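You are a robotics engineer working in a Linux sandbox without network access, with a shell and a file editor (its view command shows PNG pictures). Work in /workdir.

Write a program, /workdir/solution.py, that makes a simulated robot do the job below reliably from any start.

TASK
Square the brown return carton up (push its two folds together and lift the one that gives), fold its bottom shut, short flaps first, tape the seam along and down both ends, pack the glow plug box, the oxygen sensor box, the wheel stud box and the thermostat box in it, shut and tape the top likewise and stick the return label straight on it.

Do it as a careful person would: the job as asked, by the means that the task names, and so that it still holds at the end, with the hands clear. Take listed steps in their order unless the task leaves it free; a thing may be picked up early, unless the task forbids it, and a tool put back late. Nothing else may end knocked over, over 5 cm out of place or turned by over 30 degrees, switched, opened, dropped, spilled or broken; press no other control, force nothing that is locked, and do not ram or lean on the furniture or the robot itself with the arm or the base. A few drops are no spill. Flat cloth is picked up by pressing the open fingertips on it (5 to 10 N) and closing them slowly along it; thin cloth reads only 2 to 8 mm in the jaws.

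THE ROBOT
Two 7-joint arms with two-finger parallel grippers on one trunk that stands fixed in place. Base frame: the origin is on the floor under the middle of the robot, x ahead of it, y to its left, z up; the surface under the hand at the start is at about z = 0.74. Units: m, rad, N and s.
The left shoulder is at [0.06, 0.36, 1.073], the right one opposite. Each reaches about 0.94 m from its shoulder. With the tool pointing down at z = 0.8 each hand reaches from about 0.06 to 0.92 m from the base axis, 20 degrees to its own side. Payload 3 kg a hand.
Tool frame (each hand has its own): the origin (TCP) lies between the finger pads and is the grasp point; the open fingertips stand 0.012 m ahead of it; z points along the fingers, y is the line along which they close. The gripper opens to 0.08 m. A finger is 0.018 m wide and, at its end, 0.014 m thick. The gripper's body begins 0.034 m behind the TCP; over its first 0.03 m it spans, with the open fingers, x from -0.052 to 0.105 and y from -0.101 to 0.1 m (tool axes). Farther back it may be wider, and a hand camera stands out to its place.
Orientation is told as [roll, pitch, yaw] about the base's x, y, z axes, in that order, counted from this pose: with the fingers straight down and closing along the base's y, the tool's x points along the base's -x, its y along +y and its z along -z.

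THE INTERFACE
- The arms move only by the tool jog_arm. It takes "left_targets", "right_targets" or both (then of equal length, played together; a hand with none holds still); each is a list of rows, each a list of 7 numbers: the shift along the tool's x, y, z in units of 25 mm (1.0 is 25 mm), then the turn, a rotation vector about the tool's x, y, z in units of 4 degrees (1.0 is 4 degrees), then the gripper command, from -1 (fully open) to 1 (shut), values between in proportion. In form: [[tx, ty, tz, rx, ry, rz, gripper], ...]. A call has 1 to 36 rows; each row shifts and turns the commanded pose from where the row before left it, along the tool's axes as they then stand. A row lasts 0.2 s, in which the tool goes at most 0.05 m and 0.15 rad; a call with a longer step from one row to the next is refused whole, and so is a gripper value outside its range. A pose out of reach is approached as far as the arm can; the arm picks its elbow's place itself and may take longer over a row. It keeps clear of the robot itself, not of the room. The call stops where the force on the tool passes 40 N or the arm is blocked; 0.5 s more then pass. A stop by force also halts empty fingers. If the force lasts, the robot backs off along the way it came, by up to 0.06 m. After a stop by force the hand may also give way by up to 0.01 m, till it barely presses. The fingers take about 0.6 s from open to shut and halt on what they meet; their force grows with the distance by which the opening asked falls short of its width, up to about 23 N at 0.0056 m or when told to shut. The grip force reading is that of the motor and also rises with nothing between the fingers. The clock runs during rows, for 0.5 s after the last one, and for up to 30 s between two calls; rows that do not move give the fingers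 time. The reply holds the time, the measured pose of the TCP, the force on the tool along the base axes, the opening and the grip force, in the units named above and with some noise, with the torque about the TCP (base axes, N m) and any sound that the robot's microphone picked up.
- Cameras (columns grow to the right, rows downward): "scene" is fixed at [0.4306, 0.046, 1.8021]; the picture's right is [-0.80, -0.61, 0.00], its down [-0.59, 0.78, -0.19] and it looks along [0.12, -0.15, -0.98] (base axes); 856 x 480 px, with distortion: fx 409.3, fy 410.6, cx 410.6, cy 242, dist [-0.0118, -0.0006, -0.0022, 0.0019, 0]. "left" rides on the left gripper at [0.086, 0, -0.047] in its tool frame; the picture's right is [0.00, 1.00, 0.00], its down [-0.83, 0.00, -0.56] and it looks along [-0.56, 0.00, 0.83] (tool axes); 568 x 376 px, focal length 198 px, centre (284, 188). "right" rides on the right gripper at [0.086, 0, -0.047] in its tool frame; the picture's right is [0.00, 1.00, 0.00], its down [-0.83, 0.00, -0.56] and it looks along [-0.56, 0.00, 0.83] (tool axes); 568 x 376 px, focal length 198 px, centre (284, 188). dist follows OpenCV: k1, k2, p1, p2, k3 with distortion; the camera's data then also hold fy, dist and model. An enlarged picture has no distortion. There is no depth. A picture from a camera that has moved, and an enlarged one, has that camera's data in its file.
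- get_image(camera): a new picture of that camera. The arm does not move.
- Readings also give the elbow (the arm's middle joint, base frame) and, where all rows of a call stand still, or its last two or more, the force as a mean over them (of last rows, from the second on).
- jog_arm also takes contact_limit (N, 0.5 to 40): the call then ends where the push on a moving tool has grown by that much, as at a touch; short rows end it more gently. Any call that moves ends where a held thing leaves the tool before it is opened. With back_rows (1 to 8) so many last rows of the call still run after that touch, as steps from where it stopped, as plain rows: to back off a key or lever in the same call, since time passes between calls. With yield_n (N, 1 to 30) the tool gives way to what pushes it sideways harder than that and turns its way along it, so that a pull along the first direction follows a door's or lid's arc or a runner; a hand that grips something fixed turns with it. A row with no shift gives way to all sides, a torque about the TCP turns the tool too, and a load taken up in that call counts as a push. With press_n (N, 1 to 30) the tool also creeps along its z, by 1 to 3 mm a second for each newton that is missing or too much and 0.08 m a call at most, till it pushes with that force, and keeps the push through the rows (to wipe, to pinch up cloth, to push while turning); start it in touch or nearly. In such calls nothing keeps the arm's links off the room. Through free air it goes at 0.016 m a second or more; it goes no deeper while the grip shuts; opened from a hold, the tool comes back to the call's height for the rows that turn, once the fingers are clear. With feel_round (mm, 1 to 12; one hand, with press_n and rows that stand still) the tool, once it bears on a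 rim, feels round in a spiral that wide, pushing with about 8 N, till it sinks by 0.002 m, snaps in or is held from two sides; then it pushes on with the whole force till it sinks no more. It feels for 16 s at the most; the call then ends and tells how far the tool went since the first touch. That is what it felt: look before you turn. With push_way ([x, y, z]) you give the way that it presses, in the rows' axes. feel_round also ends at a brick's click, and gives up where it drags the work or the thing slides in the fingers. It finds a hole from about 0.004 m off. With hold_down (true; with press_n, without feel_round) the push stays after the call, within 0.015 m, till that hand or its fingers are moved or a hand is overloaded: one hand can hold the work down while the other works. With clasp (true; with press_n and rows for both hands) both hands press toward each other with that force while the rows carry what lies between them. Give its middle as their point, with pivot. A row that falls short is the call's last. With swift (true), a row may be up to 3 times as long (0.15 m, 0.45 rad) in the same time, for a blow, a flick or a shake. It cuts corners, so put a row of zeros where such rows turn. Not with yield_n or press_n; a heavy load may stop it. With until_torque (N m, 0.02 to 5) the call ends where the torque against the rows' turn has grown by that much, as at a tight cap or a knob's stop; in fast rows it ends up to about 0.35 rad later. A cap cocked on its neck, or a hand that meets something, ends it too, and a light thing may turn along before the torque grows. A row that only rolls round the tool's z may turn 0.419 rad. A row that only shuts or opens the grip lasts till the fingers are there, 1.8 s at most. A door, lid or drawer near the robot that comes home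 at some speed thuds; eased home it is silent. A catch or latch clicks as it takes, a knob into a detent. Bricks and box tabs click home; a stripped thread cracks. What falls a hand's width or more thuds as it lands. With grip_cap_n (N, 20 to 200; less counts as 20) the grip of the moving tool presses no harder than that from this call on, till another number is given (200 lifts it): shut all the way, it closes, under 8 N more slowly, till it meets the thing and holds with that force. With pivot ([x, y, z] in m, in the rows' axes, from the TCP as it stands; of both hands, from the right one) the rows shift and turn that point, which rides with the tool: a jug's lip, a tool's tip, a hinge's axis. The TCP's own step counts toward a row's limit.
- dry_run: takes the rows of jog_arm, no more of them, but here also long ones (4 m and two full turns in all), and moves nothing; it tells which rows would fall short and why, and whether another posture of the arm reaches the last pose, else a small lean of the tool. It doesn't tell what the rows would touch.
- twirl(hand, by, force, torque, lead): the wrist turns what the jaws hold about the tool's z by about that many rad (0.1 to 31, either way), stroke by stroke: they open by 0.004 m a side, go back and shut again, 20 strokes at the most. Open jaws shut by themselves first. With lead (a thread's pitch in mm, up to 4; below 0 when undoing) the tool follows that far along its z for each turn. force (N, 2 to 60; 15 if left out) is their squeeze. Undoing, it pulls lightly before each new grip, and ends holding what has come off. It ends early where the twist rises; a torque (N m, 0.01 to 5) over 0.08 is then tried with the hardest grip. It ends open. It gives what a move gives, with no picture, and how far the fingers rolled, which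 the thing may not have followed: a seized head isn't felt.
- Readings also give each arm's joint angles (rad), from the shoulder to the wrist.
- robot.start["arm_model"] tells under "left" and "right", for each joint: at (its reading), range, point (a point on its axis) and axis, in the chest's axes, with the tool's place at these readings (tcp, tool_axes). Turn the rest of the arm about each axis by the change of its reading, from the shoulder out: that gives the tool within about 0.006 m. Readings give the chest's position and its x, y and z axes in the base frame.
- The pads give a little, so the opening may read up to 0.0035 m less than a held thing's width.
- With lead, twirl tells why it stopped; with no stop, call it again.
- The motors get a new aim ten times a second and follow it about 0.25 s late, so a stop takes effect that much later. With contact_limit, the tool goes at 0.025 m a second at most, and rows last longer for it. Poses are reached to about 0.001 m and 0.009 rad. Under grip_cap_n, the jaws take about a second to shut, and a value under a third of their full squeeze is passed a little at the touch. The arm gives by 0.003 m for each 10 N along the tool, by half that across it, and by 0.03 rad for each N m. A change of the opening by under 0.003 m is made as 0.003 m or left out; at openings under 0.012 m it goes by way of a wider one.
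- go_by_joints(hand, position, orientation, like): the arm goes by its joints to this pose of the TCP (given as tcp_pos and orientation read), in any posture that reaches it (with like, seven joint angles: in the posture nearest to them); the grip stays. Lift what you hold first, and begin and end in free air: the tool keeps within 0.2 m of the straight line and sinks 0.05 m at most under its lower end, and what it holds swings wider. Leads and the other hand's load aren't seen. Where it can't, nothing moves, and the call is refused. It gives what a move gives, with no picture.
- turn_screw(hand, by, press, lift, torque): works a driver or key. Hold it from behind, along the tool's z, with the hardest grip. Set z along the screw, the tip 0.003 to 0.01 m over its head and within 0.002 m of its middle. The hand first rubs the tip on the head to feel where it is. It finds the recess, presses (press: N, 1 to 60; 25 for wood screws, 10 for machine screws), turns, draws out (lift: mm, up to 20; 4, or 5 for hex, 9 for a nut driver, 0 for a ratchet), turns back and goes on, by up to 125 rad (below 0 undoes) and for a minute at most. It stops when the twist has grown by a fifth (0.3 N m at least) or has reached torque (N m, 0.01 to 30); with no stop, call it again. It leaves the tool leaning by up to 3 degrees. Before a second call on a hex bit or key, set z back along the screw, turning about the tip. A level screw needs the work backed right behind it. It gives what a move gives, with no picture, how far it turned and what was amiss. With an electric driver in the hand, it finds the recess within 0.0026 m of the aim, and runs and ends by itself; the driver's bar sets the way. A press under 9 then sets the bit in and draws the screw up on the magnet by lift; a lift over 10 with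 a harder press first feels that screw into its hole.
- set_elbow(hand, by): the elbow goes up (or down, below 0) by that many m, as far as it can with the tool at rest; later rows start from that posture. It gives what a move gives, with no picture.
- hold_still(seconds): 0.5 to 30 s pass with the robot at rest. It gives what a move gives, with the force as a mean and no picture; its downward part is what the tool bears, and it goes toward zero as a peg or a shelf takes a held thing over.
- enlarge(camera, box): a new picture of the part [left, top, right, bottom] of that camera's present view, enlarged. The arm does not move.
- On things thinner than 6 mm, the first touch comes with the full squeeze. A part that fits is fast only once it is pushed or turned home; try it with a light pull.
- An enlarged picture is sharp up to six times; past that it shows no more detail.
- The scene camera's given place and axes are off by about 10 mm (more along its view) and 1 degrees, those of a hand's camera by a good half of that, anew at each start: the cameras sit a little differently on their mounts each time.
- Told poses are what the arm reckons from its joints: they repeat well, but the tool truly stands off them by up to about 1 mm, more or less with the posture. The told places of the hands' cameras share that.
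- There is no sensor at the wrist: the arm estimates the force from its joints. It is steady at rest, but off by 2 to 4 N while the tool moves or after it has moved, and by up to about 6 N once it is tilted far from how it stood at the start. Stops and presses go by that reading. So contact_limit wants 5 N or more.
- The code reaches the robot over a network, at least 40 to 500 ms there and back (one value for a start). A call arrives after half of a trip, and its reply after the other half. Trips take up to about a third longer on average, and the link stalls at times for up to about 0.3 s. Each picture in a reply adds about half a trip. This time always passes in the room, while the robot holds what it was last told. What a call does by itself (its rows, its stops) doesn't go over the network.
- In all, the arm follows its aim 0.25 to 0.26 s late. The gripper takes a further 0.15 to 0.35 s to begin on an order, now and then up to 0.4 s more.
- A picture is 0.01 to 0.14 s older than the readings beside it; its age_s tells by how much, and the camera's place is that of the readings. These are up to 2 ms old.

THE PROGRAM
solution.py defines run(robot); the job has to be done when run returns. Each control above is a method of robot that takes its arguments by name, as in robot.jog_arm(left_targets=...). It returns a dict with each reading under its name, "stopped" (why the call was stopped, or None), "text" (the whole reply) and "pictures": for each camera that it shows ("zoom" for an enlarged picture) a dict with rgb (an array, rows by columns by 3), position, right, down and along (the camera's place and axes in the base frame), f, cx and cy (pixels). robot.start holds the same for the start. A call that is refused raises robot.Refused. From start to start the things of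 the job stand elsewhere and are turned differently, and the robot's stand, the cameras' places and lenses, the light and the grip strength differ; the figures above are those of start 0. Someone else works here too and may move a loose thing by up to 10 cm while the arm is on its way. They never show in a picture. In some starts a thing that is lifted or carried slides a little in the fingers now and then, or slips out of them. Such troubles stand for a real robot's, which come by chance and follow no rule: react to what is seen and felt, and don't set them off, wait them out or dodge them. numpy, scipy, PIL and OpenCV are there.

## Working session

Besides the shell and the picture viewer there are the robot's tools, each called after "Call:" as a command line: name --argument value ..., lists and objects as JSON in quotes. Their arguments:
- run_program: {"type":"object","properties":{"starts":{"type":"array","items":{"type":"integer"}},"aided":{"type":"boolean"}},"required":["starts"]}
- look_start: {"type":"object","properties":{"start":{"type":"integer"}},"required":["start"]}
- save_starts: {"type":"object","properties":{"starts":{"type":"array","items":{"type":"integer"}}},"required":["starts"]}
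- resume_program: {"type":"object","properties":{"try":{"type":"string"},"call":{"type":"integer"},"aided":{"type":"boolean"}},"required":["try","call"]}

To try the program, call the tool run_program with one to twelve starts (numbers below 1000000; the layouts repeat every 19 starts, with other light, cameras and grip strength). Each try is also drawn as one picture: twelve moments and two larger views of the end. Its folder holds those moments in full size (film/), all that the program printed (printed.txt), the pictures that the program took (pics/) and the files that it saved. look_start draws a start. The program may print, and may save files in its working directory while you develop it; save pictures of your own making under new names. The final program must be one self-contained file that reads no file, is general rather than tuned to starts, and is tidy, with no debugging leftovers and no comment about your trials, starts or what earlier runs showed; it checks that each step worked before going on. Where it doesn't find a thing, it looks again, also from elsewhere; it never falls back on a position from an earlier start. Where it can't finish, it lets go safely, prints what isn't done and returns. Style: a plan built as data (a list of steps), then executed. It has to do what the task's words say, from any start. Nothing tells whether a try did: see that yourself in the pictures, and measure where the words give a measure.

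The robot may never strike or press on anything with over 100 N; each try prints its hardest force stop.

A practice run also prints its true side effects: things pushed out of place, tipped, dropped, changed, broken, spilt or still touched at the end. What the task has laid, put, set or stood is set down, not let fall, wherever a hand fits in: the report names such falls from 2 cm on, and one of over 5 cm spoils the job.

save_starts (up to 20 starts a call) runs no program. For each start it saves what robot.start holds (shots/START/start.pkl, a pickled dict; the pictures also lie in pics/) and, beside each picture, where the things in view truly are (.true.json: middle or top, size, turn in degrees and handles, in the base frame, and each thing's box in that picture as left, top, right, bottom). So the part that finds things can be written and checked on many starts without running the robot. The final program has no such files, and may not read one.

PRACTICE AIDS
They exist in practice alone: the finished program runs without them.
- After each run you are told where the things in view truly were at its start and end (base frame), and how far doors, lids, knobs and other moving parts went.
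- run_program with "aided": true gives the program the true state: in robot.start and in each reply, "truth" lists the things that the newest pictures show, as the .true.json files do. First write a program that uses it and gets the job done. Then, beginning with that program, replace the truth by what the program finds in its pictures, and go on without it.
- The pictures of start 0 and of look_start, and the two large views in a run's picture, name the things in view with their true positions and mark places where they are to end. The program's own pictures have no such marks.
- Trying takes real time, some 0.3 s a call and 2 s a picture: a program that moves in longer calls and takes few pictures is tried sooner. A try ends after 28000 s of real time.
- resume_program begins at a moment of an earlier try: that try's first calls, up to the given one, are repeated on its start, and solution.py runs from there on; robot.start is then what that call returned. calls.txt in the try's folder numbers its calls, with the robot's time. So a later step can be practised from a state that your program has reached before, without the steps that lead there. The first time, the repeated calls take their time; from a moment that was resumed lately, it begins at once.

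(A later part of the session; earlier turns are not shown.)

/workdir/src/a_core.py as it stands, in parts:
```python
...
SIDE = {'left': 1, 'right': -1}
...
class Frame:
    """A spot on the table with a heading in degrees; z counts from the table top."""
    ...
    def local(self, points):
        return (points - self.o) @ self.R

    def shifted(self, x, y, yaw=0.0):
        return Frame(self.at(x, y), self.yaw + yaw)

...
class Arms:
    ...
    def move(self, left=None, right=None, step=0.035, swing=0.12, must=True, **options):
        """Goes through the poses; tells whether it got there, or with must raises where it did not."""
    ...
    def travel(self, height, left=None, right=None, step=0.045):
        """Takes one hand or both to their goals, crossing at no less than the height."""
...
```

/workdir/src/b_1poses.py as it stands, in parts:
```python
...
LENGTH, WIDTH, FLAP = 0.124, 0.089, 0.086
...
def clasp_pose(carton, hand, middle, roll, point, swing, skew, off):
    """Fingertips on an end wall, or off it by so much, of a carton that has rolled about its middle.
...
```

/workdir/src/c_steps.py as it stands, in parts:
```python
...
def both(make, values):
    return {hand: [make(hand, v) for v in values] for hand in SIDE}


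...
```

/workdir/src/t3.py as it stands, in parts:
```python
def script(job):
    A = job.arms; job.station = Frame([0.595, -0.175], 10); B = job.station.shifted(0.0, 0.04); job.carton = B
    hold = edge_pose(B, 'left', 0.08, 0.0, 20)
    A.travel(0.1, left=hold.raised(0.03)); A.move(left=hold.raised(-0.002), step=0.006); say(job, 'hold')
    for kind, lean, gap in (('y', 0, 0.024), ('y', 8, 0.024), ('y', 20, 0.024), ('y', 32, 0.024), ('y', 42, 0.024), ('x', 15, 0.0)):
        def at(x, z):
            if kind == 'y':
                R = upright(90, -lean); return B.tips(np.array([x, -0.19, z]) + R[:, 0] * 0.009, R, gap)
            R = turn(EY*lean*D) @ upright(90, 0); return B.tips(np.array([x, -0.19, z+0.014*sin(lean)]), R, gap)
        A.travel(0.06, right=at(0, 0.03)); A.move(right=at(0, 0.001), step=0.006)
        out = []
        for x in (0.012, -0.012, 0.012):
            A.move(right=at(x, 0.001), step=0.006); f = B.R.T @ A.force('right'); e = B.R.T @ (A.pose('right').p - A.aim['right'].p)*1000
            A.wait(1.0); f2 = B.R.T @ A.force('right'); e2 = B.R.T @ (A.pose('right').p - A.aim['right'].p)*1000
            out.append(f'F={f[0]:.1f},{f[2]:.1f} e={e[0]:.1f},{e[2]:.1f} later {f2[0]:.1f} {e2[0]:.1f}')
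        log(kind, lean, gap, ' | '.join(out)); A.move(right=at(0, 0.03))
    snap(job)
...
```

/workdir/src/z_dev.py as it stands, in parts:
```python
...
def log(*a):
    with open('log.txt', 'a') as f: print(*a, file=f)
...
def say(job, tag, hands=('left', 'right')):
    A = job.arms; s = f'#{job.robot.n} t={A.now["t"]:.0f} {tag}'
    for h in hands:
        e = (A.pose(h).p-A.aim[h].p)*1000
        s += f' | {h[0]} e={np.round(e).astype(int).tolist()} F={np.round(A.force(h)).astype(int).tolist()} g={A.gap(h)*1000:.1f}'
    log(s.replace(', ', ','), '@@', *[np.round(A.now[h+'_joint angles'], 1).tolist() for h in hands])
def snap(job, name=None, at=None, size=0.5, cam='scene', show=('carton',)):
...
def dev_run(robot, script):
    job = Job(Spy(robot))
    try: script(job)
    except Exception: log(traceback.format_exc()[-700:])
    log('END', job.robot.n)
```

Call:
resume_program --try "036_start12" --call 33 --aided true

```text
start 12: the program ran to its end; ended at 86 s after 27 calls; force stops 1, the hardest at 47 N; side effects: pr carton back is still touched; pr carton left is still touched; picture: runs/041_start12/film.png
truly, at the start (base frame, m): brown return carton middle [0.596, -0.26, 0.742], turned -98.0 degrees; glow plug box middle [0.579, 0.056, 0.754], turned -21.0 degrees; brown return carton inside top [0.552, -0.253, 0.828], turned -98.0 degrees; oxygen sensor box middle [0.533, 0.187, 0.762], turned 28.0 degrees; wheel stud box middle [0.679, -0.04, 0.76], turned 98.0 degrees; thermostat box middle [0.667, 0.234, 0.765], turned -20.0 degrees; return label middle [0.792, 0.004, 0.815], turned -116.0 degrees; brown return carton left wall middle [0.601, -0.225, 0.749], turned to 2.0 degrees (shut 90.0, open 0.0); brown return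 carton left bottom flap middle [0.512, -0.212, 0.749], turned to 0.0 degrees (shut 90.0, open 0.0); brown return carton front bottom flap middle [0.503, -0.246, 0.742], turned to 0.0 degrees (shut 90.0, open 0.0); brown return carton back wall middle [0.571, -0.428, 0.752], turned to 178.0 degrees (shut 90.0, open 0.0); brown return carton back bottom flap middle [0.479, -0.414, 0.752], turned to 0.0 degrees (shut 90.0, open 0.0); brown return carton left top flap middle [0.69, -0.238, 0.749], turned to 0.0 degrees (shut 90.0, open 0.0); brown return carton front top flap middle [0.689, -0.274, 0.742], turned to 0.0 degrees (shut 90.0, open 0.0); brown return carton back top flap middle [0.664, -0.442, 0.752], turned to 0.0 degrees (shut 90.0, open 0.0); label feeder middle [0.815, -0.007, 0.777], turned -116.0 degrees
truly, at the end (base frame, m): glow plug box middle [0.68, 0.139, 0.754], turned 0.0 degrees; brown return carton inside top [0.555, -0.148, 0.828], turned -76.0 degrees; oxygen sensor box middle [0.533, 0.187, 0.762], turned 28.0 degrees; wheel stud box middle [0.56, 0.299, 0.76], turned -90.0 degrees; thermostat box middle [0.667, 0.239, 0.765], turned -18.0 degrees; return label middle [0.792, 0.004, 0.815], turned -116.0 degrees; brown return carton back wall middle [0.638, -0.302, 0.752], turned to 178.0 degrees (shut 90.0, open 0.0); brown return carton left wall middle [0.59, -0.103, 0.749], turned to 2.0 degrees (shut 90.0, open 0.0); brown return carton back bottom flap middle [0.547, -0.324, 0.752], turned to 0.0 degrees (shut 90.0, open 0.0); brown return carton left bottom flap middle [0.503, -0.124, 0.749], turned to -0.0 degrees (shut 90.0, open 0.0); brown return carton left top flap middle [0.677, -0.082, 0.749], turned to 0.0 degrees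 (shut 90.0, open 0.0); brown return carton back top flap middle [0.729, -0.28, 0.752], turned to 0.0 degrees (shut 90.0, open 0.0); brown return carton front bottom flap middle [0.507, -0.159, 0.742], turned to 0.2 degrees (shut 90.0, open 0.0); brown return carton front top flap middle [0.689, -0.115, 0.742], turned to 0.0 degrees (shut 90.0, open 0.0); label feeder middle [0.815, -0.007, 0.777], turned -116.0 degrees; red tape gun middle [0.75, -0.6, 0.769], turned 29.0 degrees
truly, parts that move: brown return carton left wall turns from 90 (shut) to 0 (open) degrees: 2 at the start, 2 to 2.1 on the way, 2 at the end; brown return carton left bottom flap turns from 90 (shut) to 0 (open) degrees: 0 at the start, 0 to 0 on the way, -0 at the end; brown return carton front bottom flap turns from 90 (shut) to 0 (open) degrees: 0 at the start, 0 to 0.2 on the way, 0.2 at the end; brown return carton back wall turns from 90 (shut) to 0 (open) degrees: 178 at the start, 178 to 178 on the way, 178 at the end; brown return carton back bottom flap turns from 90 (shut) to 0 (open) degrees: 0 at the start, 0 to 0 on the way, 0 at the end; brown return carton left top flap turns from 90 (shut) to 0 (open) degrees: 0 at the start, 0 to 0 on the way, 0 at the end; brown return carton front top flap turns from 90 (shut) to 0 (open) degrees: 0 at the start, 0 to 0 on the way, 0 at the end; brown return carton back top flap turns from 90 (shut) to 0 (open) degrees: 0 at the start, 0 to 0 on the way, 0 at the end
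```

```bash
/workdir/dev/L
```

```text
#4 t=56 hold | l e=[0,0,15] F=[-9,4,29] g=0.0 | r e=[-1,0,1] F=[-2,1,0] g=0.0
y 0 0.024 F=-12.5,24.7 e=-0.8,12.1 later -12.1 -0.4 | F=9.7,20.7 e=7.3,12.3 later 8.5 6.9 | F=-13.2,26.3 e=-0.9,12.1 later -11.4 -0.4
y 8 0.024 F=-15.6,30.2 e=-1.1,14.3 later -14.0 -0.7 | F=10.7,21.2 e=8.2,14.4 later 9.9 7.8 | F=-14.7,29.0 e=-1.2,14.3 later -14.3 -0.6
#27   !jog_arm stopped in row 5 (right hand): the force on the tool passed its limit at 47 N (the readings are from after the stop); the commanded pose is now the measured one
Traceback (most recent call last):
  File "solution.py", line 592, in dev_run
    try: script(job)
         ~~~~~~^^^^^
  File "solution.py", line 604, in script
    A.travel(0.06, right=at(0, 0.03)); A.move(right=at(0, 0.001), step=0.006)
                                       ~~~~~~^^^^^^^^^^^^^^^^^^^^^^^^^^^^^^^^
  File "solution.py", line 185, in move
    raise Trouble('a move was cut short: ' + why)
<run_path>.Trouble: a move was cut short: stopped in row 5 (right hand): the force on the tool passed its limit at 47 N (the readings are from after the stop); the commanded pose is now the measured one

END 27
offset 33 (041_start12)
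```

```bash
cd /workdir/src; sed -i "s/(('y', 0, 0.024), ('y', 8, 0.024), /(('y', 8, 0.024), /; s/, 0.001)/, 0.008)/g" t3.py; ./B t3.py
```

```text
(no output)
```

Call:
resume_program --try "036_start12" --call 33 --aided true

```text
start 12: the program ran to its end; ended at 93 s after 32 calls; force stops 1, the hardest at 41 N; side effects: pr carton back is still touched; pr carton left is still touched; picture: runs/042_start12/film.png
truly, at the start (base frame, m): brown return carton middle [0.596, -0.26, 0.742], turned -98.0 degrees; glow plug box middle [0.579, 0.056, 0.754], turned -21.0 degrees; brown return carton inside top [0.552, -0.253, 0.828], turned -98.0 degrees; oxygen sensor box middle [0.533, 0.187, 0.762], turned 28.0 degrees; wheel stud box middle [0.679, -0.04, 0.76], turned 98.0 degrees; thermostat box middle [0.667, 0.234, 0.765], turned -20.0 degrees; return label middle [0.792, 0.004, 0.815], turned -116.0 degrees; brown return carton left wall middle [0.601, -0.225, 0.749], turned to 2.0 degrees (shut 90.0, open 0.0); brown return carton left bottom flap middle [0.512, -0.212, 0.749], turned to 0.0 degrees (shut 90.0, open 0.0); brown return carton front bottom flap middle [0.503, -0.246, 0.742], turned to 0.0 degrees (shut 90.0, open 0.0); brown return carton back wall middle [0.571, -0.428, 0.752], turned to 178.0 degrees (shut 90.0, open 0.0); brown return carton back bottom flap middle [0.479, -0.414, 0.752], turned to 0.0 degrees (shut 90.0, open 0.0); brown return carton left top flap middle [0.69, -0.238, 0.749], turned to 0.0 degrees (shut 90.0, open 0.0); brown return carton front top flap middle [0.689, -0.274, 0.742], turned to 0.0 degrees (shut 90.0, open 0.0); brown return carton back top flap middle [0.664,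 -0.442, 0.752], turned to 0.0 degrees (shut 90.0, open 0.0); label feeder middle [0.815, -0.007, 0.777], turned -116.0 degrees
truly, at the end (base frame, m): glow plug box middle [0.68, 0.139, 0.754], turned 0.0 degrees; brown return carton inside top [0.559, -0.148, 0.828], turned -75.0 degrees; oxygen sensor box middle [0.533, 0.187, 0.762], turned 28.0 degrees; wheel stud box middle [0.56, 0.299, 0.76], turned -90.0 degrees; thermostat box middle [0.667, 0.239, 0.765], turned -18.0 degrees; return label middle [0.792, 0.004, 0.815], turned -116.0 degrees; brown return carton right wall middle [0.657, -0.334, 0.745], turned to 2.0 degrees (shut 90.0, open 0.0); brown return carton back wall middle [0.647, -0.3, 0.752], turned to 178.0 degrees (shut 90.0, open 0.0); brown return carton left wall middle [0.593, -0.103, 0.749], turned to 2.0 degrees (shut 90.0, open 0.0); brown return carton right bottom flap middle [0.57, -0.358, 0.745], turned to -0.0 degrees (shut 90.0, open 0.0); brown return carton back bottom flap middle [0.557, -0.325, 0.752], turned to 0.0 degrees (shut 90.0, open 0.0); brown return carton left bottom flap middle [0.506, -0.127, 0.749], turned to 0.0 degrees (shut 90.0, open 0.0); brown return carton left top flap middle [0.68, -0.079, 0.749], turned to 0.0 degrees (shut 90.0, open 0.0); brown return carton back top flap middle [0.738, -0.276, 0.752], turned to 0.0 degrees (shut 90.0, open 0.0); brown return carton front bottom flap middle [0.512, -0.162, 0.742], turned to 0.1 degrees (shut 90.0, open 0.0); brown return carton front top flap middle [0.693, -0.112, 0.742], turned to 0.0 degrees (shut 90.0, open 0.0)
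truly, parts that move: brown return carton left wall turns from 90 (shut) to 0 (open) degrees: 2 at the start, 2 to 2.1 on the way, 2 at the end; brown return carton left bottom flap turns from 90 (shut) to 0 (open) degrees: 0 at the start, 0 to 0 on the way, 0 at the end; brown return carton front bottom flap turns from 90 (shut) to 0 (open) degrees: 0 at the start, 0 to 0.1 on the way, 0.1 at the end; brown return carton back wall turns from 90 (shut) to 0 (open) degrees: 178 at the start, 178 to 178 on the way, 178 at the end; brown return carton back bottom flap turns from 90 (shut) to 0 (open) degrees: 0 at the start, 0 to 0 on the way, 0 at the end; brown return carton left top flap turns from 90 (shut) to 0 (open) degrees: 0 at the start, 0 to 0 on the way, 0 at the end; brown return carton front top flap turns from 90 (shut) to 0 (open) degrees: 0 at the start, 0 to 0 on the way, 0 at the end; brown return carton back top flap turns from 90 (shut) to 0 (open) degrees: 0 at the start, 0 to 0 on the way, 0 at the end
```

```bash
/workdir/dev/L
```

```text
#4 t=56 hold | l e=[1,-1,15] F=[-9,3,29] g=0.0 | r e=[0,0,0] F=[-2,1,-1] g=0.0
y 8 0.024 F=-7.0,14.2 e=-0.5,7.5 later -5.9 -0.2 | F=6.8,10.5 e=4.8,7.8 later 5.6 4.4 | F=-9.7,17.6 e=-1.5,7.6 later -8.6 -0.5
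y 20 0.024 F=-11.8,24.1 e=-0.8,11.0 later -10.3 -0.4 | F=10.1,17.4 e=5.8,11.1 later 7.7 5.5 | F=-12.2,24.1 e=-0.7,11.0 later -11.7 -0.3
#32   !jog_arm stopped in row 4 (right hand): the force on the tool passed its limit at 41 N (the readings are from after the stop); the commanded pose is now the measured one
Traceback (most recent call last):
  File "solution.py", line 592, in dev_run
    try: script(job)
         ~~~~~~^^^^^
  File "solution.py", line 607, in script
    A.move(right=at(x, 0.008), step=0.006); f = B.R.T @ A.force('right'); e = B.R.T @ (A.pose('right').p - A.aim['right'].p)*1000
    ~~~~~~^^^^^^^^^^^^^^^^^^^^^^^^^^^^^^^^
  File "solution.py", line 185, in move
    raise Trouble('a move was cut short: ' + why)
<run_path>.Trouble: a move was cut short: stopped in row 4 (right hand): the force on the tool passed its limit at 41 N (the readings are from after the stop); the commanded pose is now the measured one

END 32
offset 33 (042_start12)
```

```bash
cd /workdir/src; sed -i "s/upright(90, -lean)/upright(90, lean)/; s/(('y', 8, 0.024), ('y', 20, 0.024), ('y', 32, 0.024), ('y', 42, 0.024), ('x', 15, 0.0))/(('y', 20, 0.024), ('y', 32, 0.024), ('y', 42, 0.024), ('x', 15, 0.0))/; s/upright(90, lean); return B.tips(np.array(\[x, -0.19, z\])/upright(-90, lean); return B.tips(np.array([x, -0.19, z])/" t3.py; ./B t3.py; grep -n "upright" t3.py
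```

```text
8:                R = upright(-90, lean); return B.tips(np.array([x, -0.19, z]) + R[:, 0] * 0.009, R, gap)
9:            R = turn(EY*lean*D) @ upright(90, 0); return B.tips(np.array([x, -0.19, z+0.014*sin(lean)]), R, gap)
```

Call:
resume_program --try "036_start12" --call 33 --aided true

```text
start 12: the program ran to its end; ended at 118 s after 45 calls; force stops 0; side effects: pr carton left is still touched; picture: runs/043_start12/film.png
truly, at the start (base frame, m): brown return carton middle [0.596, -0.26, 0.742], turned -98.0 degrees; glow plug box middle [0.579, 0.056, 0.754], turned -21.0 degrees; brown return carton inside top [0.552, -0.253, 0.828], turned -98.0 degrees; oxygen sensor box middle [0.533, 0.187, 0.762], turned 28.0 degrees; wheel stud box middle [0.679, -0.04, 0.76], turned 98.0 degrees; thermostat box middle [0.667, 0.234, 0.765], turned -20.0 degrees; return label middle [0.792, 0.004, 0.815], turned -116.0 degrees; brown return carton left wall middle [0.601, -0.225, 0.749], turned to 2.0 degrees (shut 90.0, open 0.0); brown return carton left bottom flap middle [0.512, -0.212, 0.749], turned to 0.0 degrees (shut 90.0, open 0.0); brown return carton front bottom flap middle [0.503, -0.246, 0.742], turned to 0.0 degrees (shut 90.0, open 0.0); brown return carton back wall middle [0.571, -0.428, 0.752], turned to 178.0 degrees (shut 90.0, open 0.0); brown return carton back bottom flap middle [0.479, -0.414, 0.752], turned to 0.0 degrees (shut 90.0, open 0.0); brown return carton left top flap middle [0.69, -0.238, 0.749], turned to 0.0 degrees (shut 90.0, open 0.0); brown return carton front top flap middle [0.689, -0.274, 0.742], turned to 0.0 degrees (shut 90.0, open 0.0); brown return carton back top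 flap middle [0.664, -0.442, 0.752], turned to 0.0 degrees (shut 90.0, open 0.0); label feeder middle [0.815, -0.007, 0.777], turned -116.0 degrees
truly, at the end (base frame, m): glow plug box middle [0.68, 0.139, 0.754], turned 0.0 degrees; brown return carton inside top [0.563, -0.148, 0.828], turned -73.0 degrees; oxygen sensor box middle [0.533, 0.187, 0.762], turned 28.0 degrees; wheel stud box middle [0.56, 0.299, 0.76], turned -90.0 degrees; thermostat box middle [0.667, 0.239, 0.765], turned -18.0 degrees; return label middle [0.792, 0.004, 0.815], turned -116.0 degrees; brown return carton back wall middle [0.656, -0.297, 0.752], turned to 178.0 degrees (shut 90.0, open 0.0); brown return carton left wall middle [0.595, -0.101, 0.748], turned to 2.1 degrees (shut 90.0, open 0.0); brown return carton back bottom flap middle [0.566, -0.325, 0.752], turned to 0.0 degrees (shut 90.0, open 0.0); brown return carton left bottom flap middle [0.51, -0.128, 0.748], turned to 0.0 degrees (shut 90.0, open 0.0); brown return carton left top flap middle [0.681, -0.075, 0.748], turned to 0.0 degrees (shut 90.0, open 0.0); brown return carton front bottom flap middle [0.516, -0.163, 0.742], turned to 0.0 degrees (shut 90.0, open 0.0); brown return carton front top flap middle [0.695, -0.107, 0.742], turned to 0.0 degrees (shut 90.0, open 0.0); brown return carton back top flap middle [0.746, -0.269, 0.752], turned to 0.0 degrees (shut 90.0, open 0.0); label feeder middle [0.815, -0.007, 0.777], turned -116.0 degrees; red tape gun middle [0.75, -0.6, 0.769], turned 29.0 degrees
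truly, parts that move: brown return carton left wall turns from 90 (shut) to 0 (open) degrees: 2 at the start, 2 to 2.1 on the way, 2.1 at the end; brown return carton left bottom flap turns from 90 (shut) to 0 (open) degrees: 0 at the start, 0 to 0 on the way, 0 at the end; brown return carton front bottom flap turns from 90 (shut) to 0 (open) degrees: 0 at the start, 0 to 0 on the way, 0 at the end; brown return carton back wall turns from 90 (shut) to 0 (open) degrees: 178 at the start, 178 to 178 on the way, 178 at the end; brown return carton back bottom flap turns from 90 (shut) to 0 (open) degrees: 0 at the start, 0 to 0 on the way, 0 at the end; brown return carton left top flap turns from 90 (shut) to 0 (open) degrees: 0 at the start, 0 to 0 on the way, 0 at the end; brown return carton front top flap turns from 90 (shut) to 0 (open) degrees: 0 at the start, 0 to 0 on the way, 0 at the end; brown return carton back top flap turns from 90 (shut) to 0 (open) degrees: 0 at the start, 0 to 0 on the way, 0 at the end
```

```bash
/workdir/dev/L
```

```text
#4 t=56 hold | l e=[1,-1,15] F=[-9,3,29] g=0.0 | r e=[0,0,0] F=[-2,1,-1] g=0.0
y 20 0.024 F=-7.4,11.4 e=-0.9,5.5 later -5.6 -0.6 | F=6.9,10.4 e=4.6,5.4 later 5.3 3.4 | F=-8.1,13.0 e=-0.6,5.4 later -6.9 -0.3
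y 32 0.024 F=-9.0,13.9 e=-0.4,5.2 later -7.9 -0.1 | F=8.2,9.4 e=4.3,5.4 later 7.1 4.0 | F=-9.8,13.8 e=0.0,5.5 later -8.6 0.3
y 42 0.024 F=-9.3,13.8 e=-0.2,5.4 later -7.8 0.1 | F=7.8,8.6 e=4.4,5.2 later 6.6 4.0 | F=-10.0,12.2 e=-0.8,5.4 later -8.6 -0.5
x 15 0.0 F=-6.9,11.3 e=-0.5,4.0 later -5.8 -0.3 | F=4.4,5.4 e=3.9,4.5 later 2.8 3.4 | F=-8.4,12.1 e=-0.5,4.2 later -7.3 -0.2
#45   S  
END 45
offset 33 (043_start12)
```

```bash
cd /workdir/src; cat > t3.py <<'E'
def walls(job):
    o = job.robot.get_image(camera='scene')
    log('   ', [(t['name'].split()[3][0]+t['name'].split()[4][0], np.round(job.carton.local(np.array(t['centre']))*1000).astype(int).tolist(), t['now']) for t in o['truth'] if t['name'].endswith('wall')])
def script(job):
    A = job.arms; job.station = Frame([0.595, -0.175], 10); B = job.station.shifted(0.0, -0.08); job.carton = B
    def at(hand, off, lift=0): return clasp_pose(B, hand, WIDTH+lift, 0, (0, 0.015), -45, 8, off)
    A.travel(0.24, **{hand: at(hand, 0.04, 0.06) for hand in SIDE}); A.move(**both(at, (0.025,))); walls(job)
    for off in (0.002, -0.001, -0.002, -0.003, -0.004, -0.005):
        A.move(**both(at, (off,)), step=0.005); say(job, str(off)); walls(job)
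        if off == -0.002:
            snap(job, 'l', cam='left'); snap(job, 'r', cam='right'); snap(job, 'z', B.at(0, 0, 0.1), 0.45)
def run(robot): dev_run(robot, script)
E
./B t3.py
```

```text
(no output)
```

Call:
resume_program --try "037_start12" --call 54 --aided true

```text
start 12: the program ran to its end; ended at 106 s after 21 calls; force stops 0; side effects: pr carton right is still touched; pr carton left is still touched; picture: runs/044_start12/film.png
truly, at the start (base frame, m): brown return carton middle [0.596, -0.26, 0.742], turned -98.0 degrees; glow plug box middle [0.579, 0.056, 0.754], turned -21.0 degrees; brown return carton inside top [0.552, -0.253, 0.828], turned -98.0 degrees; oxygen sensor box middle [0.533, 0.187, 0.762], turned 28.0 degrees; wheel stud box middle [0.679, -0.04, 0.76], turned 98.0 degrees; thermostat box middle [0.667, 0.234, 0.765], turned -20.0 degrees; return label middle [0.792, 0.004, 0.815], turned -116.0 degrees; brown return carton left wall middle [0.601, -0.225, 0.749], turned to 2.0 degrees (shut 90.0, open 0.0); brown return carton left bottom flap middle [0.512, -0.212, 0.749], turned to 0.0 degrees (shut 90.0, open 0.0); brown return carton front bottom flap middle [0.503, -0.246, 0.742], turned to 0.0 degrees (shut 90.0, open 0.0); brown return carton back wall middle [0.571, -0.428, 0.752], turned to 178.0 degrees (shut 90.0, open 0.0); brown return carton back bottom flap middle [0.479, -0.414, 0.752], turned to 0.0 degrees (shut 90.0, open 0.0); brown return carton left top flap middle [0.69, -0.238, 0.749], turned to 0.0 degrees (shut 90.0, open 0.0); brown return carton front top flap middle [0.689, -0.274, 0.742], turned to 0.0 degrees (shut 90.0, open 0.0); brown return carton back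 top flap middle [0.664, -0.442, 0.752], turned to 0.0 degrees (shut 90.0, open 0.0); label feeder middle [0.815, -0.007, 0.777], turned -116.0 degrees
truly, at the end (base frame, m): brown return carton middle [0.612, -0.239, 0.758], turned -78.0 degrees; glow plug box middle [0.68, 0.139, 0.754], turned 0.0 degrees; oxygen sensor box middle [0.533, 0.187, 0.762], turned 28.0 degrees; thermostat box middle [0.667, 0.239, 0.765], turned -18.0 degrees; return label middle [0.792, 0.004, 0.815], turned -116.0 degrees; brown return carton left wall middle [0.59, -0.136, 0.828], turned to 71.6 degrees (shut 90.0, open 0.0); brown return carton right wall middle [0.641, -0.372, 0.859], turned to 71.6 degrees (shut 90.0, open 0.0); brown return carton right bottom flap middle [0.553, -0.391, 0.859], turned to -0.0 degrees (shut 90.0, open 0.0); brown return carton left bottom flap middle [0.502, -0.155, 0.828], turned to 0.0 degrees (shut 90.0, open 0.0); brown return carton left top flap middle [0.678, -0.117, 0.828], turned to 0.0 degrees (shut 90.0, open 0.0); brown return carton right top flap middle [0.729, -0.353, 0.859], turned to 0.0 degrees (shut 90.0, open 0.0); brown return carton back wall middle [0.619, -0.269, 0.929], turned to 108.4 degrees (shut 90.0, open 0.0); brown return carton back bottom flap middle [0.527, -0.289, 0.929], turned to 0.0 degrees (shut 90.0, open 0.0); brown return carton front bottom flap middle [0.521, -0.259, 0.758], turned to 0.0 degrees (shut 90.0, open 0.0); brown return carton front top flap middle [0.704, -0.219, 0.758], turned to 0.0 degrees (shut 90.0, open 0.0); brown return carton back top flap middle [0.711, -0.249, 0.929], turned to 0.0 degrees (shut 90.0, open 0.0)
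truly, parts that move: brown return carton left wall turns from 90 (shut) to 0 (open) degrees: 2 at the start, 2 to 88.2 on the way, 71.6 at the end; brown return carton left bottom flap turns from 90 (shut) to 0 (open) degrees: 0 at the start, 0 to 0 on the way, 0 at the end; brown return carton front bottom flap turns from 90 (shut) to 0 (open) degrees: 0 at the start, 0 to 0 on the way, 0 at the end; brown return carton back wall turns from 90 (shut) to 0 (open) degrees: 178 at the start, 91.8 to 178 on the way, 108.4 at the end; brown return carton back bottom flap turns from 90 (shut) to 0 (open) degrees: 0 at the start, 0 to 0 on the way, 0 at the end; brown return carton left top flap turns from 90 (shut) to 0 (open) degrees: 0 at the start, 0 to 0 on the way, 0 at the end; brown return carton front top flap turns from 90 (shut) to 0 (open) degrees: 0 at the start, 0 to 0 on the way, 0 at the end; brown return carton back top flap turns from 90 (shut) to 0 (open) degrees: 0 at the start, 0 to 0 on the way, 0 at the end
```

```bash
/workdir/dev/L; /workdir/dev/M 2 560 l r z
```

```text
    [('lw', [2, 132, 89], 88.2), ('rw', [2, -111, 89], 88.2), ('bw', [2, 9, 175], 91.8)]
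#6 t=100 0.002 | l e=[0,0,-1] F=[0,-1,0] g=24.1 | r e=[0,0,0] F=[-1,4,-4] g=24.1
    [('lw', [2, 123, 88], 81.9), ('rw', [1, -120, 88], 81.9), ('bw', [1, -10, 174], 98.1)]
#8 t=101 -0.001 | l e=[0,1,-1] F=[0,1,-1] g=24.1 | r e=[0,-1,0] F=[-1,2,-5] g=24.1
    [('lw', [1, 122, 88], 81.2), ('rw', [4, -122, 87], 81.2), ('bw', [3, -13, 173], 98.8)]
#10 t=102 -0.002 | l e=[0,1,-1] F=[-1,3,0] g=24.1 | r e=[0,-2,0] F=[0,1,-4] g=24.1
    [('rw', [6, -122, 94], 79.3), ('lw', [1, 121, 88], 79.3), ('bw', [4, -14, 177], 100.7)]
#12   S l carton=[3,13,5]/-79/2 lw=79
#13   S r carton=[3,13,6]/-79/2 lw=79
#15   S z carton=[3,13,6]/-79/2 lw=79
#16 t=104 -0.003 | l e=[0,2,-1] F=[-1,2,0] g=24.1 | r e=[0,-1,0] F=[0,1,-3] g=24.1
    [('rw', [6, -122, 102], 77.2), ('lw', [2, 121, 88], 77.2), ('bw', [4, -14, 181], 102.8)]
#18 t=105 -0.004 | l e=[0,1,-1] F=[-1,1,0] g=24.1 | r e=[0,-1,0] F=[0,2,-3] g=24.1
    [('rw', [11, -122, 115], 72.9), ('lw', [2, 119, 88], 72.9), ('bw', [7, -17, 187], 107.1)]
#20 t=106 -0.005 | l e=[0,2,-1] F=[-1,1,0] g=24.1 | r e=[0,0,0] F=[-1,4,-2] g=24.1
    [('lw', [2, 119, 88], 71.7), ('rw', [11, -122, 119], 71.7), ('bw', [7, -17, 189], 108.3)]
END 21
offset 54 (044_start12)
```

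View /workdir/view/a.png

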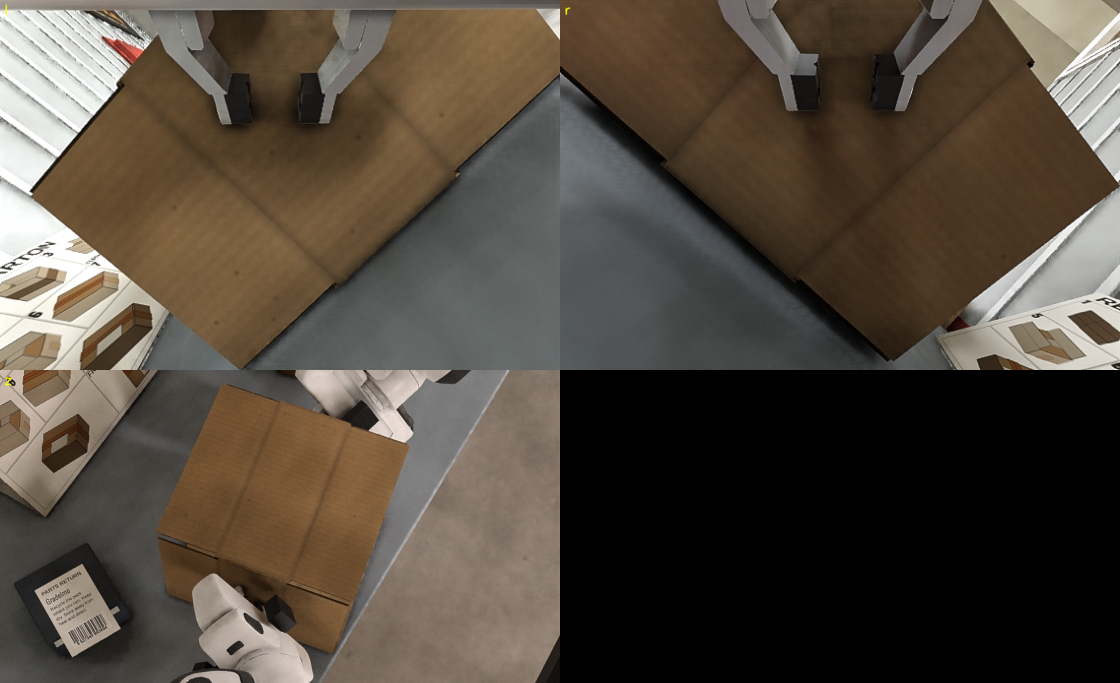

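```bash
cd /workdir/src; python3 - <<'E'
s=open('t3.py').read()
a=s.index("def script")
s=s[:a]+'''def script(job):
    A = job.arms; job.station = Frame([0.595, -0.175], 10); B = job.station.shifted(0.0, -0.07); job.carton = B
    def at(hand, off, lift=0, swing=0): return clasp_pose(B, hand, WIDTH+lift, 0, (0, 0.015), swing, 0, off)
    A.travel(0.24, **{hand: at(hand, 0.04, 0.06) for hand in SIDE}); A.move(**both(at, (0.025,))); walls(job)
    for off in (0.002, -0.002, -0.005, -0.008):
        A.move(**both(at, (off,)), step=0.005); say(job, str(off)); walls(job)
    for l, r in ((0, 0.01), (0, 0), (0.01, 0), (0, 0), (0.015, 0.015), (0.03, 0.03)):
        A.move(at('left', off, l), at('right', off, r), step=0.004); say(job, str((l, r))); walls(job)
def run(robot): dev_run(robot, script)
'''
open('t3.py','w').write(s)
E
./B t3.py
```

```text
(no output)
```

Call:
resume_program --try "037_start12" --call 54 --aided true

```text
start 12: the program ran to its end; ended at 109 s after 25 calls; force stops 0; side effects: pr carton right is still touched; pr carton left is still touched; picture: runs/045_start12/film.png
truly, at the start (base frame, m): brown return carton middle [0.596, -0.26, 0.742], turned -98.0 degrees; glow plug box middle [0.579, 0.056, 0.754], turned -21.0 degrees; brown return carton inside top [0.552, -0.253, 0.828], turned -98.0 degrees; oxygen sensor box middle [0.533, 0.187, 0.762], turned 28.0 degrees; wheel stud box middle [0.679, -0.04, 0.76], turned 98.0 degrees; thermostat box middle [0.667, 0.234, 0.765], turned -20.0 degrees; return label middle [0.792, 0.004, 0.815], turned -116.0 degrees; brown return carton left wall middle [0.601, -0.225, 0.749], turned to 2.0 degrees (shut 90.0, open 0.0); brown return carton left bottom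 flap middle [0.512, -0.212, 0.749], turned to 0.0 degrees (shut 90.0, open 0.0); brown return carton front bottom flap middle [0.503, -0.246, 0.742], turned to 0.0 degrees (shut 90.0, open 0.0); brown return carton back wall middle [0.571, -0.428, 0.752], turned to 178.0 degrees (shut 90.0, open 0.0); brown return carton back bottom flap middle [0.479, -0.414, 0.752], turned to 0.0 degrees (shut 90.0, open 0.0); brown return carton left top flap middle [0.69, -0.238, 0.749], turned to 0.0 degrees (shut 90.0, open 0.0); brown return carton front top flap middle [0.689, -0.274, 0.742], turned to 0.0 degrees (shut 90.0, open 0.0); brown return carton back top flap middle [0.664, -0.442, 0.752], turned to 0.0 degrees (shut 90.0, open 0.0); label feeder middle [0.815, -0.007, 0.777], turned -116.0 degrees
truly, at the end (base frame, m): brown return carton middle [0.605, -0.224, 0.767], turned -80.0 degrees; glow plug box middle [0.68, 0.139, 0.754], turned 0.0 degrees; oxygen sensor box middle [0.533, 0.187, 0.762], turned 28.0 degrees; wheel stud box middle [0.56, 0.299, 0.76], turned -90.0 degrees; thermostat box middle [0.667, 0.239, 0.765], turned -18.0 degrees; return label middle [0.792, 0.004, 0.815], turned -116.0 degrees; brown return carton right wall middle [0.629, -0.357, 0.878], turned to 66.7 degrees (shut 90.0, open 0.0); brown return carton left wall middle [0.588, -0.122, 0.827], turned to 66.7 degrees (shut 90.0, open 0.0); brown return carton right bottom flap middle [0.54, -0.372, 0.878], turned to -0.0 degrees (shut 90.0, open 0.0); brown return carton right top flap middle [0.717, -0.341, 0.878], turned to 0.0 degrees (shut 90.0, open 0.0); brown return carton left bottom flap middle [0.499, -0.138, 0.827], turned to 0.0 degrees (shut 90.0, open 0.0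); brown return carton left top flap middle [0.676, -0.107, 0.827], turned to 0.0 degrees (shut 90.0, open 0.0); brown return carton back wall middle [0.611, -0.255, 0.938], turned to 113.3 degrees (shut 90.0, open 0.0); brown return carton back bottom flap middle [0.518, -0.271, 0.938], turned to 0.0 degrees (shut 90.0, open 0.0); brown return carton back top flap middle [0.703, -0.239, 0.938], turned to 0.0 degrees (shut 90.0, open 0.0); brown return carton front bottom flap middle [0.513, -0.24, 0.767], turned to 0.0 degrees (shut 90.0, open 0.0)
truly, parts that move: brown return carton left wall turns from 90 (shut) to 0 (open) degrees: 2 at the start, 2 to 88.2 on the way, 66.7 at the end; brown return carton left bottom flap turns from 90 (shut) to 0 (open) degrees: 0 at the start, 0 to 0 on the way, 0 at the end; brown return carton front bottom flap turns from 90 (shut) to 0 (open) degrees: 0 at the start, 0 to 0 on the way, 0 at the end; brown return carton back wall turns from 90 (shut) to 0 (open) degrees: 178 at the start, 91.8 to 178 on the way, 113.3 at the end; brown return carton back bottom flap turns from 90 (shut) to 0 (open) degrees: 0 at the start, 0 to 0 on the way, 0 at the end; brown return carton left top flap turns from 90 (shut) to 0 (open) degrees: 0 at the start, 0 to 0 on the way, 0 at the end; brown return carton front top flap turns from 90 (shut) to 0 (open) degrees: 0 at the start, 0 to 0 on the way, 0 at the end; brown return carton back top flap turns from 90 (shut) to 0 (open) degrees: 0 at the start, 0 to 0 on the way, 0 at the end
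```

```bash
/workdir/dev/L
```

```text
    [('lw', [2, 122, 89], 88.2), ('rw', [2, -121, 89], 88.2), ('bw', [2, -1, 175], 91.8)]
#6 t=98 0.002 | l e=[0,1,-1] F=[0,0,0] g=24.1 | r e=[0,1,0] F=[0,3,-4] g=24.1
    [('lw', [2, 122, 89], 88.2), ('rw', [2, -121, 89], 88.2), ('bw', [2, -1, 175], 91.8)]
#8 t=99 -0.002 | l e=[0,2,-1] F=[-2,3,-1] g=24.1 | r e=[0,-3,0] F=[2,-1,-4] g=24.1
    [('lw', [2, 121, 89], 87.4), ('rw', [2, -122, 89], 87.4), ('bw', [2, -4, 175], 92.6)]
#10 t=100 -0.005 | l e=[1,4,-1] F=[-2,9,0] g=24.1 | r e=[0,-6,1] F=[2,-7,-2] g=24.1
    [('lw', [2, 121, 89], 87.1), ('rw', [2, -122, 89], 87.0), ('bw', [2, -4, 175], 93.0)]
#12 t=101 -0.008 | l e=[0,1,0] F=[0,2,0] g=24.1 | r e=[0,-1,0] F=[-1,-1,-4] g=24.1
    [('lw', [2, 118, 87], 67.4), ('rw', [2, -121, 134], 67.4), ('bw', [2, -18, 196], 112.6)]
#14 t=102 (0,0.01) | l e=[-1,1,0] F=[0,0,-1] g=24.1 | r e=[-1,-1,0] F=[-2,1,-3] g=24.1
    [('lw', [2, 117, 87], 65.6), ('rw', [1, -120, 142], 65.6), ('bw', [2, -17, 200], 114.4)]
#16 t=103 (0,0) | l e=[0,2,0] F=[-1,2,0] g=24.1 | r e=[0,-1,1] F=[0,-1,-2] g=24.1
    [('lw', [1, 118, 87], 67.7), ('rw', [2, -121, 132], 67.7), ('bw', [2, -18, 195], 112.3)]
#18 t=105 (0.01,0) | l e=[-1,1,0] F=[0,-1,-2] g=24.1 | r e=[0,-1,0] F=[-1,0,-2] g=24.1
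    [('rw', [1, -120, 132], 68.0), ('lw', [2, 119, 87], 68.0), ('bw', [2, -17, 195], 112.0)]
#20 t=106 (0,0) | l e=[1,2,-1] F=[0,2,0] g=24.1 | r e=[0,-2,1] F=[0,0,-1] g=24.1
    [('lw', [2, 118, 87], 67.5), ('rw', [2, -121, 133], 67.5), ('bw', [2, -18, 195], 112.5)]
#22 t=108 (0.015,0.015) | l e=[0,1,-1] F=[-1,1,-2] g=24.1 | r e=[0,0,0] F=[0,2,-4] g=24.1
    [('rw', [1, -118, 140], 66.2), ('lw', [2, 119, 87], 66.2), ('bw', [1, -15, 199], 113.8)]
#24 t=109 (0.03,0.03) | l e=[0,1,-1] F=[-1,-1,-2] g=24.1 | r e=[0,0,0] F=[0,3,-4] g=24.1
    [('rw', [2, -115, 138], 66.7), ('lw', [2, 123, 87], 66.7), ('bw', [2, -12, 198], 113.3)]
END 25
offset 54 (045_start12)
```

```bash
cd /workdir
cat dev/tum.py; cat dev/aik.py | head -70
```

```text
def overbend(b, F, H):
    b.go(right=[H(t, b.press) for t in (105, 115, 125, 135)], step=0.012, tag='135')
    b.go(right=[H(t, b.press-0.003) for t in (125, 115, 105, 95)]+[H(90, -0.012), F.tip(0, -0.28, 0.14, F.r(0,-15,90)), F.tip(0, -0.34, 0.2, F.r(0,0,90))], step=0.015)
def stand_up(b, C0, K, skew=10, hand='left'):
    """C0: frame under the lying tube's middle; K: frame under the standing one."""
    sg = 1 if hand == 'left' else -1
    Rt = Rx(skew*D)@rot_of([0, -65*D, 0])
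    g = np.array([-0.119, sg*0.122, 0]) + Rx(skew*D)@[0, 0, 0.02]
    def at(phi, o, a, lift=0.0):
        R = Rz(a)@Ry(phi*D); c = np.array(o) + [0, 0, 0.137*np.sin(phi*D)+0.088*np.cos(phi*D)+lift]
        return (c + R@g, R@Rt)
    p, R = at(0, C0.o, C0.a)
    back = C0.R@[-0.05, 0, 0.0]
    b.go(**{hand: [(p+back+[0, 0, 0.14], R@Ry(35*D), -0.2), (p+back*0.8, R)]})
    b.go(**{hand: (p, R)}, step=0.015)
    b.go(**{hand: (p, R, 1)}, tag='shut'); state(b)
    a1 = K.a + 90*D
    b.go(**{hand: [at(ph, C0.o+(K.o-C0.o)*ph/90, C0.a) for ph in (10, 20, 30, 45)]}, step=0.015, turn=0.08, tag='45')
    b.go(**{hand: [at(ph, C0.o+(K.o-C0.o)*ph/90, C0.a) for ph in (60, 70, 80, 90)]}, step=0.015, turn=0.08, tag='90')
    b.go(**{hand: [at(90, K.o, a, 0.002) for a in np.linspace(C0.a, a1, 5)[1:]]+[at(90, K.o, a1)]}, step=0.015, turn=0.08, tag='yaw'); state(b)
    p, R = at(90, K.o, a1)
    b.go(**{hand: [(p, R, 0), (p, R, 0), (p, R, 0), (p-R[:, 2]*0.03+[-0.02, 0, 0.02], R)]}, step=0.02)
UP = np.array([0, 0, 1.0])
def flap_pose(K, out, a, r, lean, z0, ydir, mu=0, along=0.0):
    """Open hand astride the wall; its inner finger touches the flap's outside."""
    out = np.array(out, float); long = abs(out[1]) > 0.5
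    h = out*(0.087 if long else 0.122) + UP*(z0 if long else z0-0.0035) + np.array([along, 0, 0])
    u = UP*np.cos(a*D) - out*np.sin(a*D); n = out*np.cos(a*D) + UP*np.sin(a*D)
    yo = out*np.cos(lean*D) - UP*np.sin(lean*D)
    R = frame(-UP*np.cos(lean*D) - out*np.sin(lean*D), yo*np.sign(out@ydir))@Ry(-mu*D)
    tip = h + u*r + n*(0.002 + 0.007*abs(n@yo) + 0.009*abs(n@R[:, 0]))
    return (K.p(*(tip + yo*0.047 - R[:, 2]*0.012)), K.R@R, -1)
def hold_pose(K, z, along=-0.06, mu=25):
    R = frame(-UP, [0, 1, 0])@Ry(-mu*D)
    return (K.p(*(np.array([along, 0, z+0.009*np.sin(mu*D)]) - R[:, 2]*0.012)), K.R@R, -1)
def up_of(w, dz): return (w[0]+[0, 0, dz], w[1], w[2])
def true_K(S):
    c = np.mean([S[f'brown return carton{n}']['centre'] for n in ('', ' back wall')], 0)
    a = (S['brown return carton']['yaw']+90) % 180 - 90
    return Fr(c, a*D)
import numpy as np, sys
sys.path.insert(0,'/workdir/dev')
from base0 import *
exec(open('/workdir/dev/gun.py').read())
LO=np.array([-2.86,-1.73,-2.86,0.10,-2.86,-0.58,-3.65]); HI=np.array([2.86,1.73,2.86,3.04,2.86,3.12,2.08])
def RZ(a): c,s=np.cos(a),np.sin(a); o=np.zeros_like(a); return np.stack([np.stack([c,-s,o],-1),np.stack([s,c,o],-1),np.stack([o,o,o+1],-1)],-2)
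def RY(a): c,s=np.cos(a),np.sin(a); o=np.zeros_like(a); return np.stack([np.stack([c,o,s],-1),np.stack([o,o+1,o],-1),np.stack([-s,o,c],-1)],-2)
U=np.array([0.0825,0,0.316]); V=np.array([-0.0825,0,0.384])
def wrap(a,lo): return (a-lo)%(2*np.pi)+lo
def solve(h,p,R,n=120):
    q7=np.linspace(LO[6],HI[6],n); R6=R@RZ(-q7); w=p-R6@np.array([-0.088,0,0.207])-SHOULDER[h]
    c=((w*w).sum(1)-U@U-V@V)/(2*np.linalg.norm(U)*np.linalg.norm(V))
    q4=np.arccos(np.clip(c,-1,1))+np.arctan2(U[0],U[2])-np.arctan2(V[0],V[2])
    v4=RY(-q4)@U+V; v6=np.einsum('nji,nj->ni',R6,w); r=np.hypot(v6[:,0],v6[:,2]); ok=(abs(c)<1)&(abs(v4[:,2])<r); out=[]
    for s in (1,-1):
        q6=wrap(np.arctan2(-v6[:,0],v6[:,2])+s*np.arccos(np.clip(v4[:,2]/r,-1,1)),-1.87)
        v5=np.einsum('nij,nj->ni',RY(q6),v6); q5=wrap(np.arctan2(v4[:,1],v4[:,0])-np.arctan2(v5[:,1],v5[:,0]),-np.pi)
        R3=R6@RY(-q6)@RZ(-q5)@RY(-q4)
        for t in (1,-1):
            q2=t*np.arccos(np.clip(R3[:,2,2],-1,1)); q1=np.arctan2(t*R3[:,1,2],t*R3[:,0,2]); q3=np.arctan2(t*R3[:,2,1],-t*R3[:,2,0])
            out.append(np.column_stack([q1,q2,q3,q4,q5,q6,q7,SHOULDER[h]+R3@U,SHOULDER[h]+w])[ok])
    Q=np.vstack(out); m=np.minimum(Q[:,:7]-LO,HI-Q[:,:7]).min(1)
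    return Q[m>0],m[m>0]
def dense(path,step=0.02,turn=0.08):
    out=[path[0][:2]]
    for a,b in zip(path,path[1:]):
        rv=Rot.from_matrix(a[1].T@b[1]).as_rotvec(); n=max(1,int(np.ceil(max(np.linalg.norm(b[0]-a[0])/step,np.linalg.norm(rv)/turn))))
        out+=[(a[0]+(b[0]-a[0])*i/n,a[1]@Rot.from_rotvec(rv*i/n).as_matrix()) for i in range(1,n+1)]
    return out
def best_path(h,path,zmin=0.95):
    P=dense(path); layers=[]
    for p,R in P:
        Q,m=solve(h,p,R,240); k=Q[:,9]>zmin; Q,m=Q[k],m[k]
        if not len(Q): return None
        pen=0.02/(m+0.02)**2*0.05
        if not layers: cost=pen; back=None
        else:
            d=np.abs(Q[:,None,:7]-layers[-1][0][None,:,:7]); c=(d**2).sum(2)+np.where(d.max(2)>0.45,1e3,0)+layers[-1][2][None]
            back=c.argmin(1); cost=c.min(1)+pen
        layers.append((Q,m,cost,back))
    i=layers[-1][2].argmin(); tot=layers[-1][2][i]; out=[]
    for Q,m,cost,back in layers[::-1]:
        out.append(np.r_[Q[i],m[i]]); i=back[i] if back is not None else 0
    return tot,np.array(out[::-1])
def tape_path(C, top):
    d = C.R[:, 1]; G = lambda y, z, psi: gun_pose(C.p(0, y, z), d, psi)
    return [G(-0.16, top-0.04, -55), G(-0.135, top, -55), G(-0.12, top+0.012, 10), G(0, top+0.012, 10), G(0.12, top+0.012, 10),
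            G(0.14, top+0.01, 45), G(0.14, top, 72), G(0.135, top-0.045, 72)]
if __name__=='__main__':
    np.set_printoptions(precision=2,suppress=True,linewidth=200)
    for xs in (0.5,0.58,0.66):
      for ys in (-0.28,-0.18):
        for top in (0.1885,0.109):
            r=best_path('right',tape_path(Fr([xs,ys],0),top))
            if r is None: print(xs,ys,top,None); continue
            c,Q=r; print(xs,ys,top,'cost %.1f margin %.2f'%(c,Q[:,-1].min()),Q[0,:7],Q[len(Q)//2,:7],Q[-1,:7],'elbow',Q[0,7:10],Q[-1,7:10])
```

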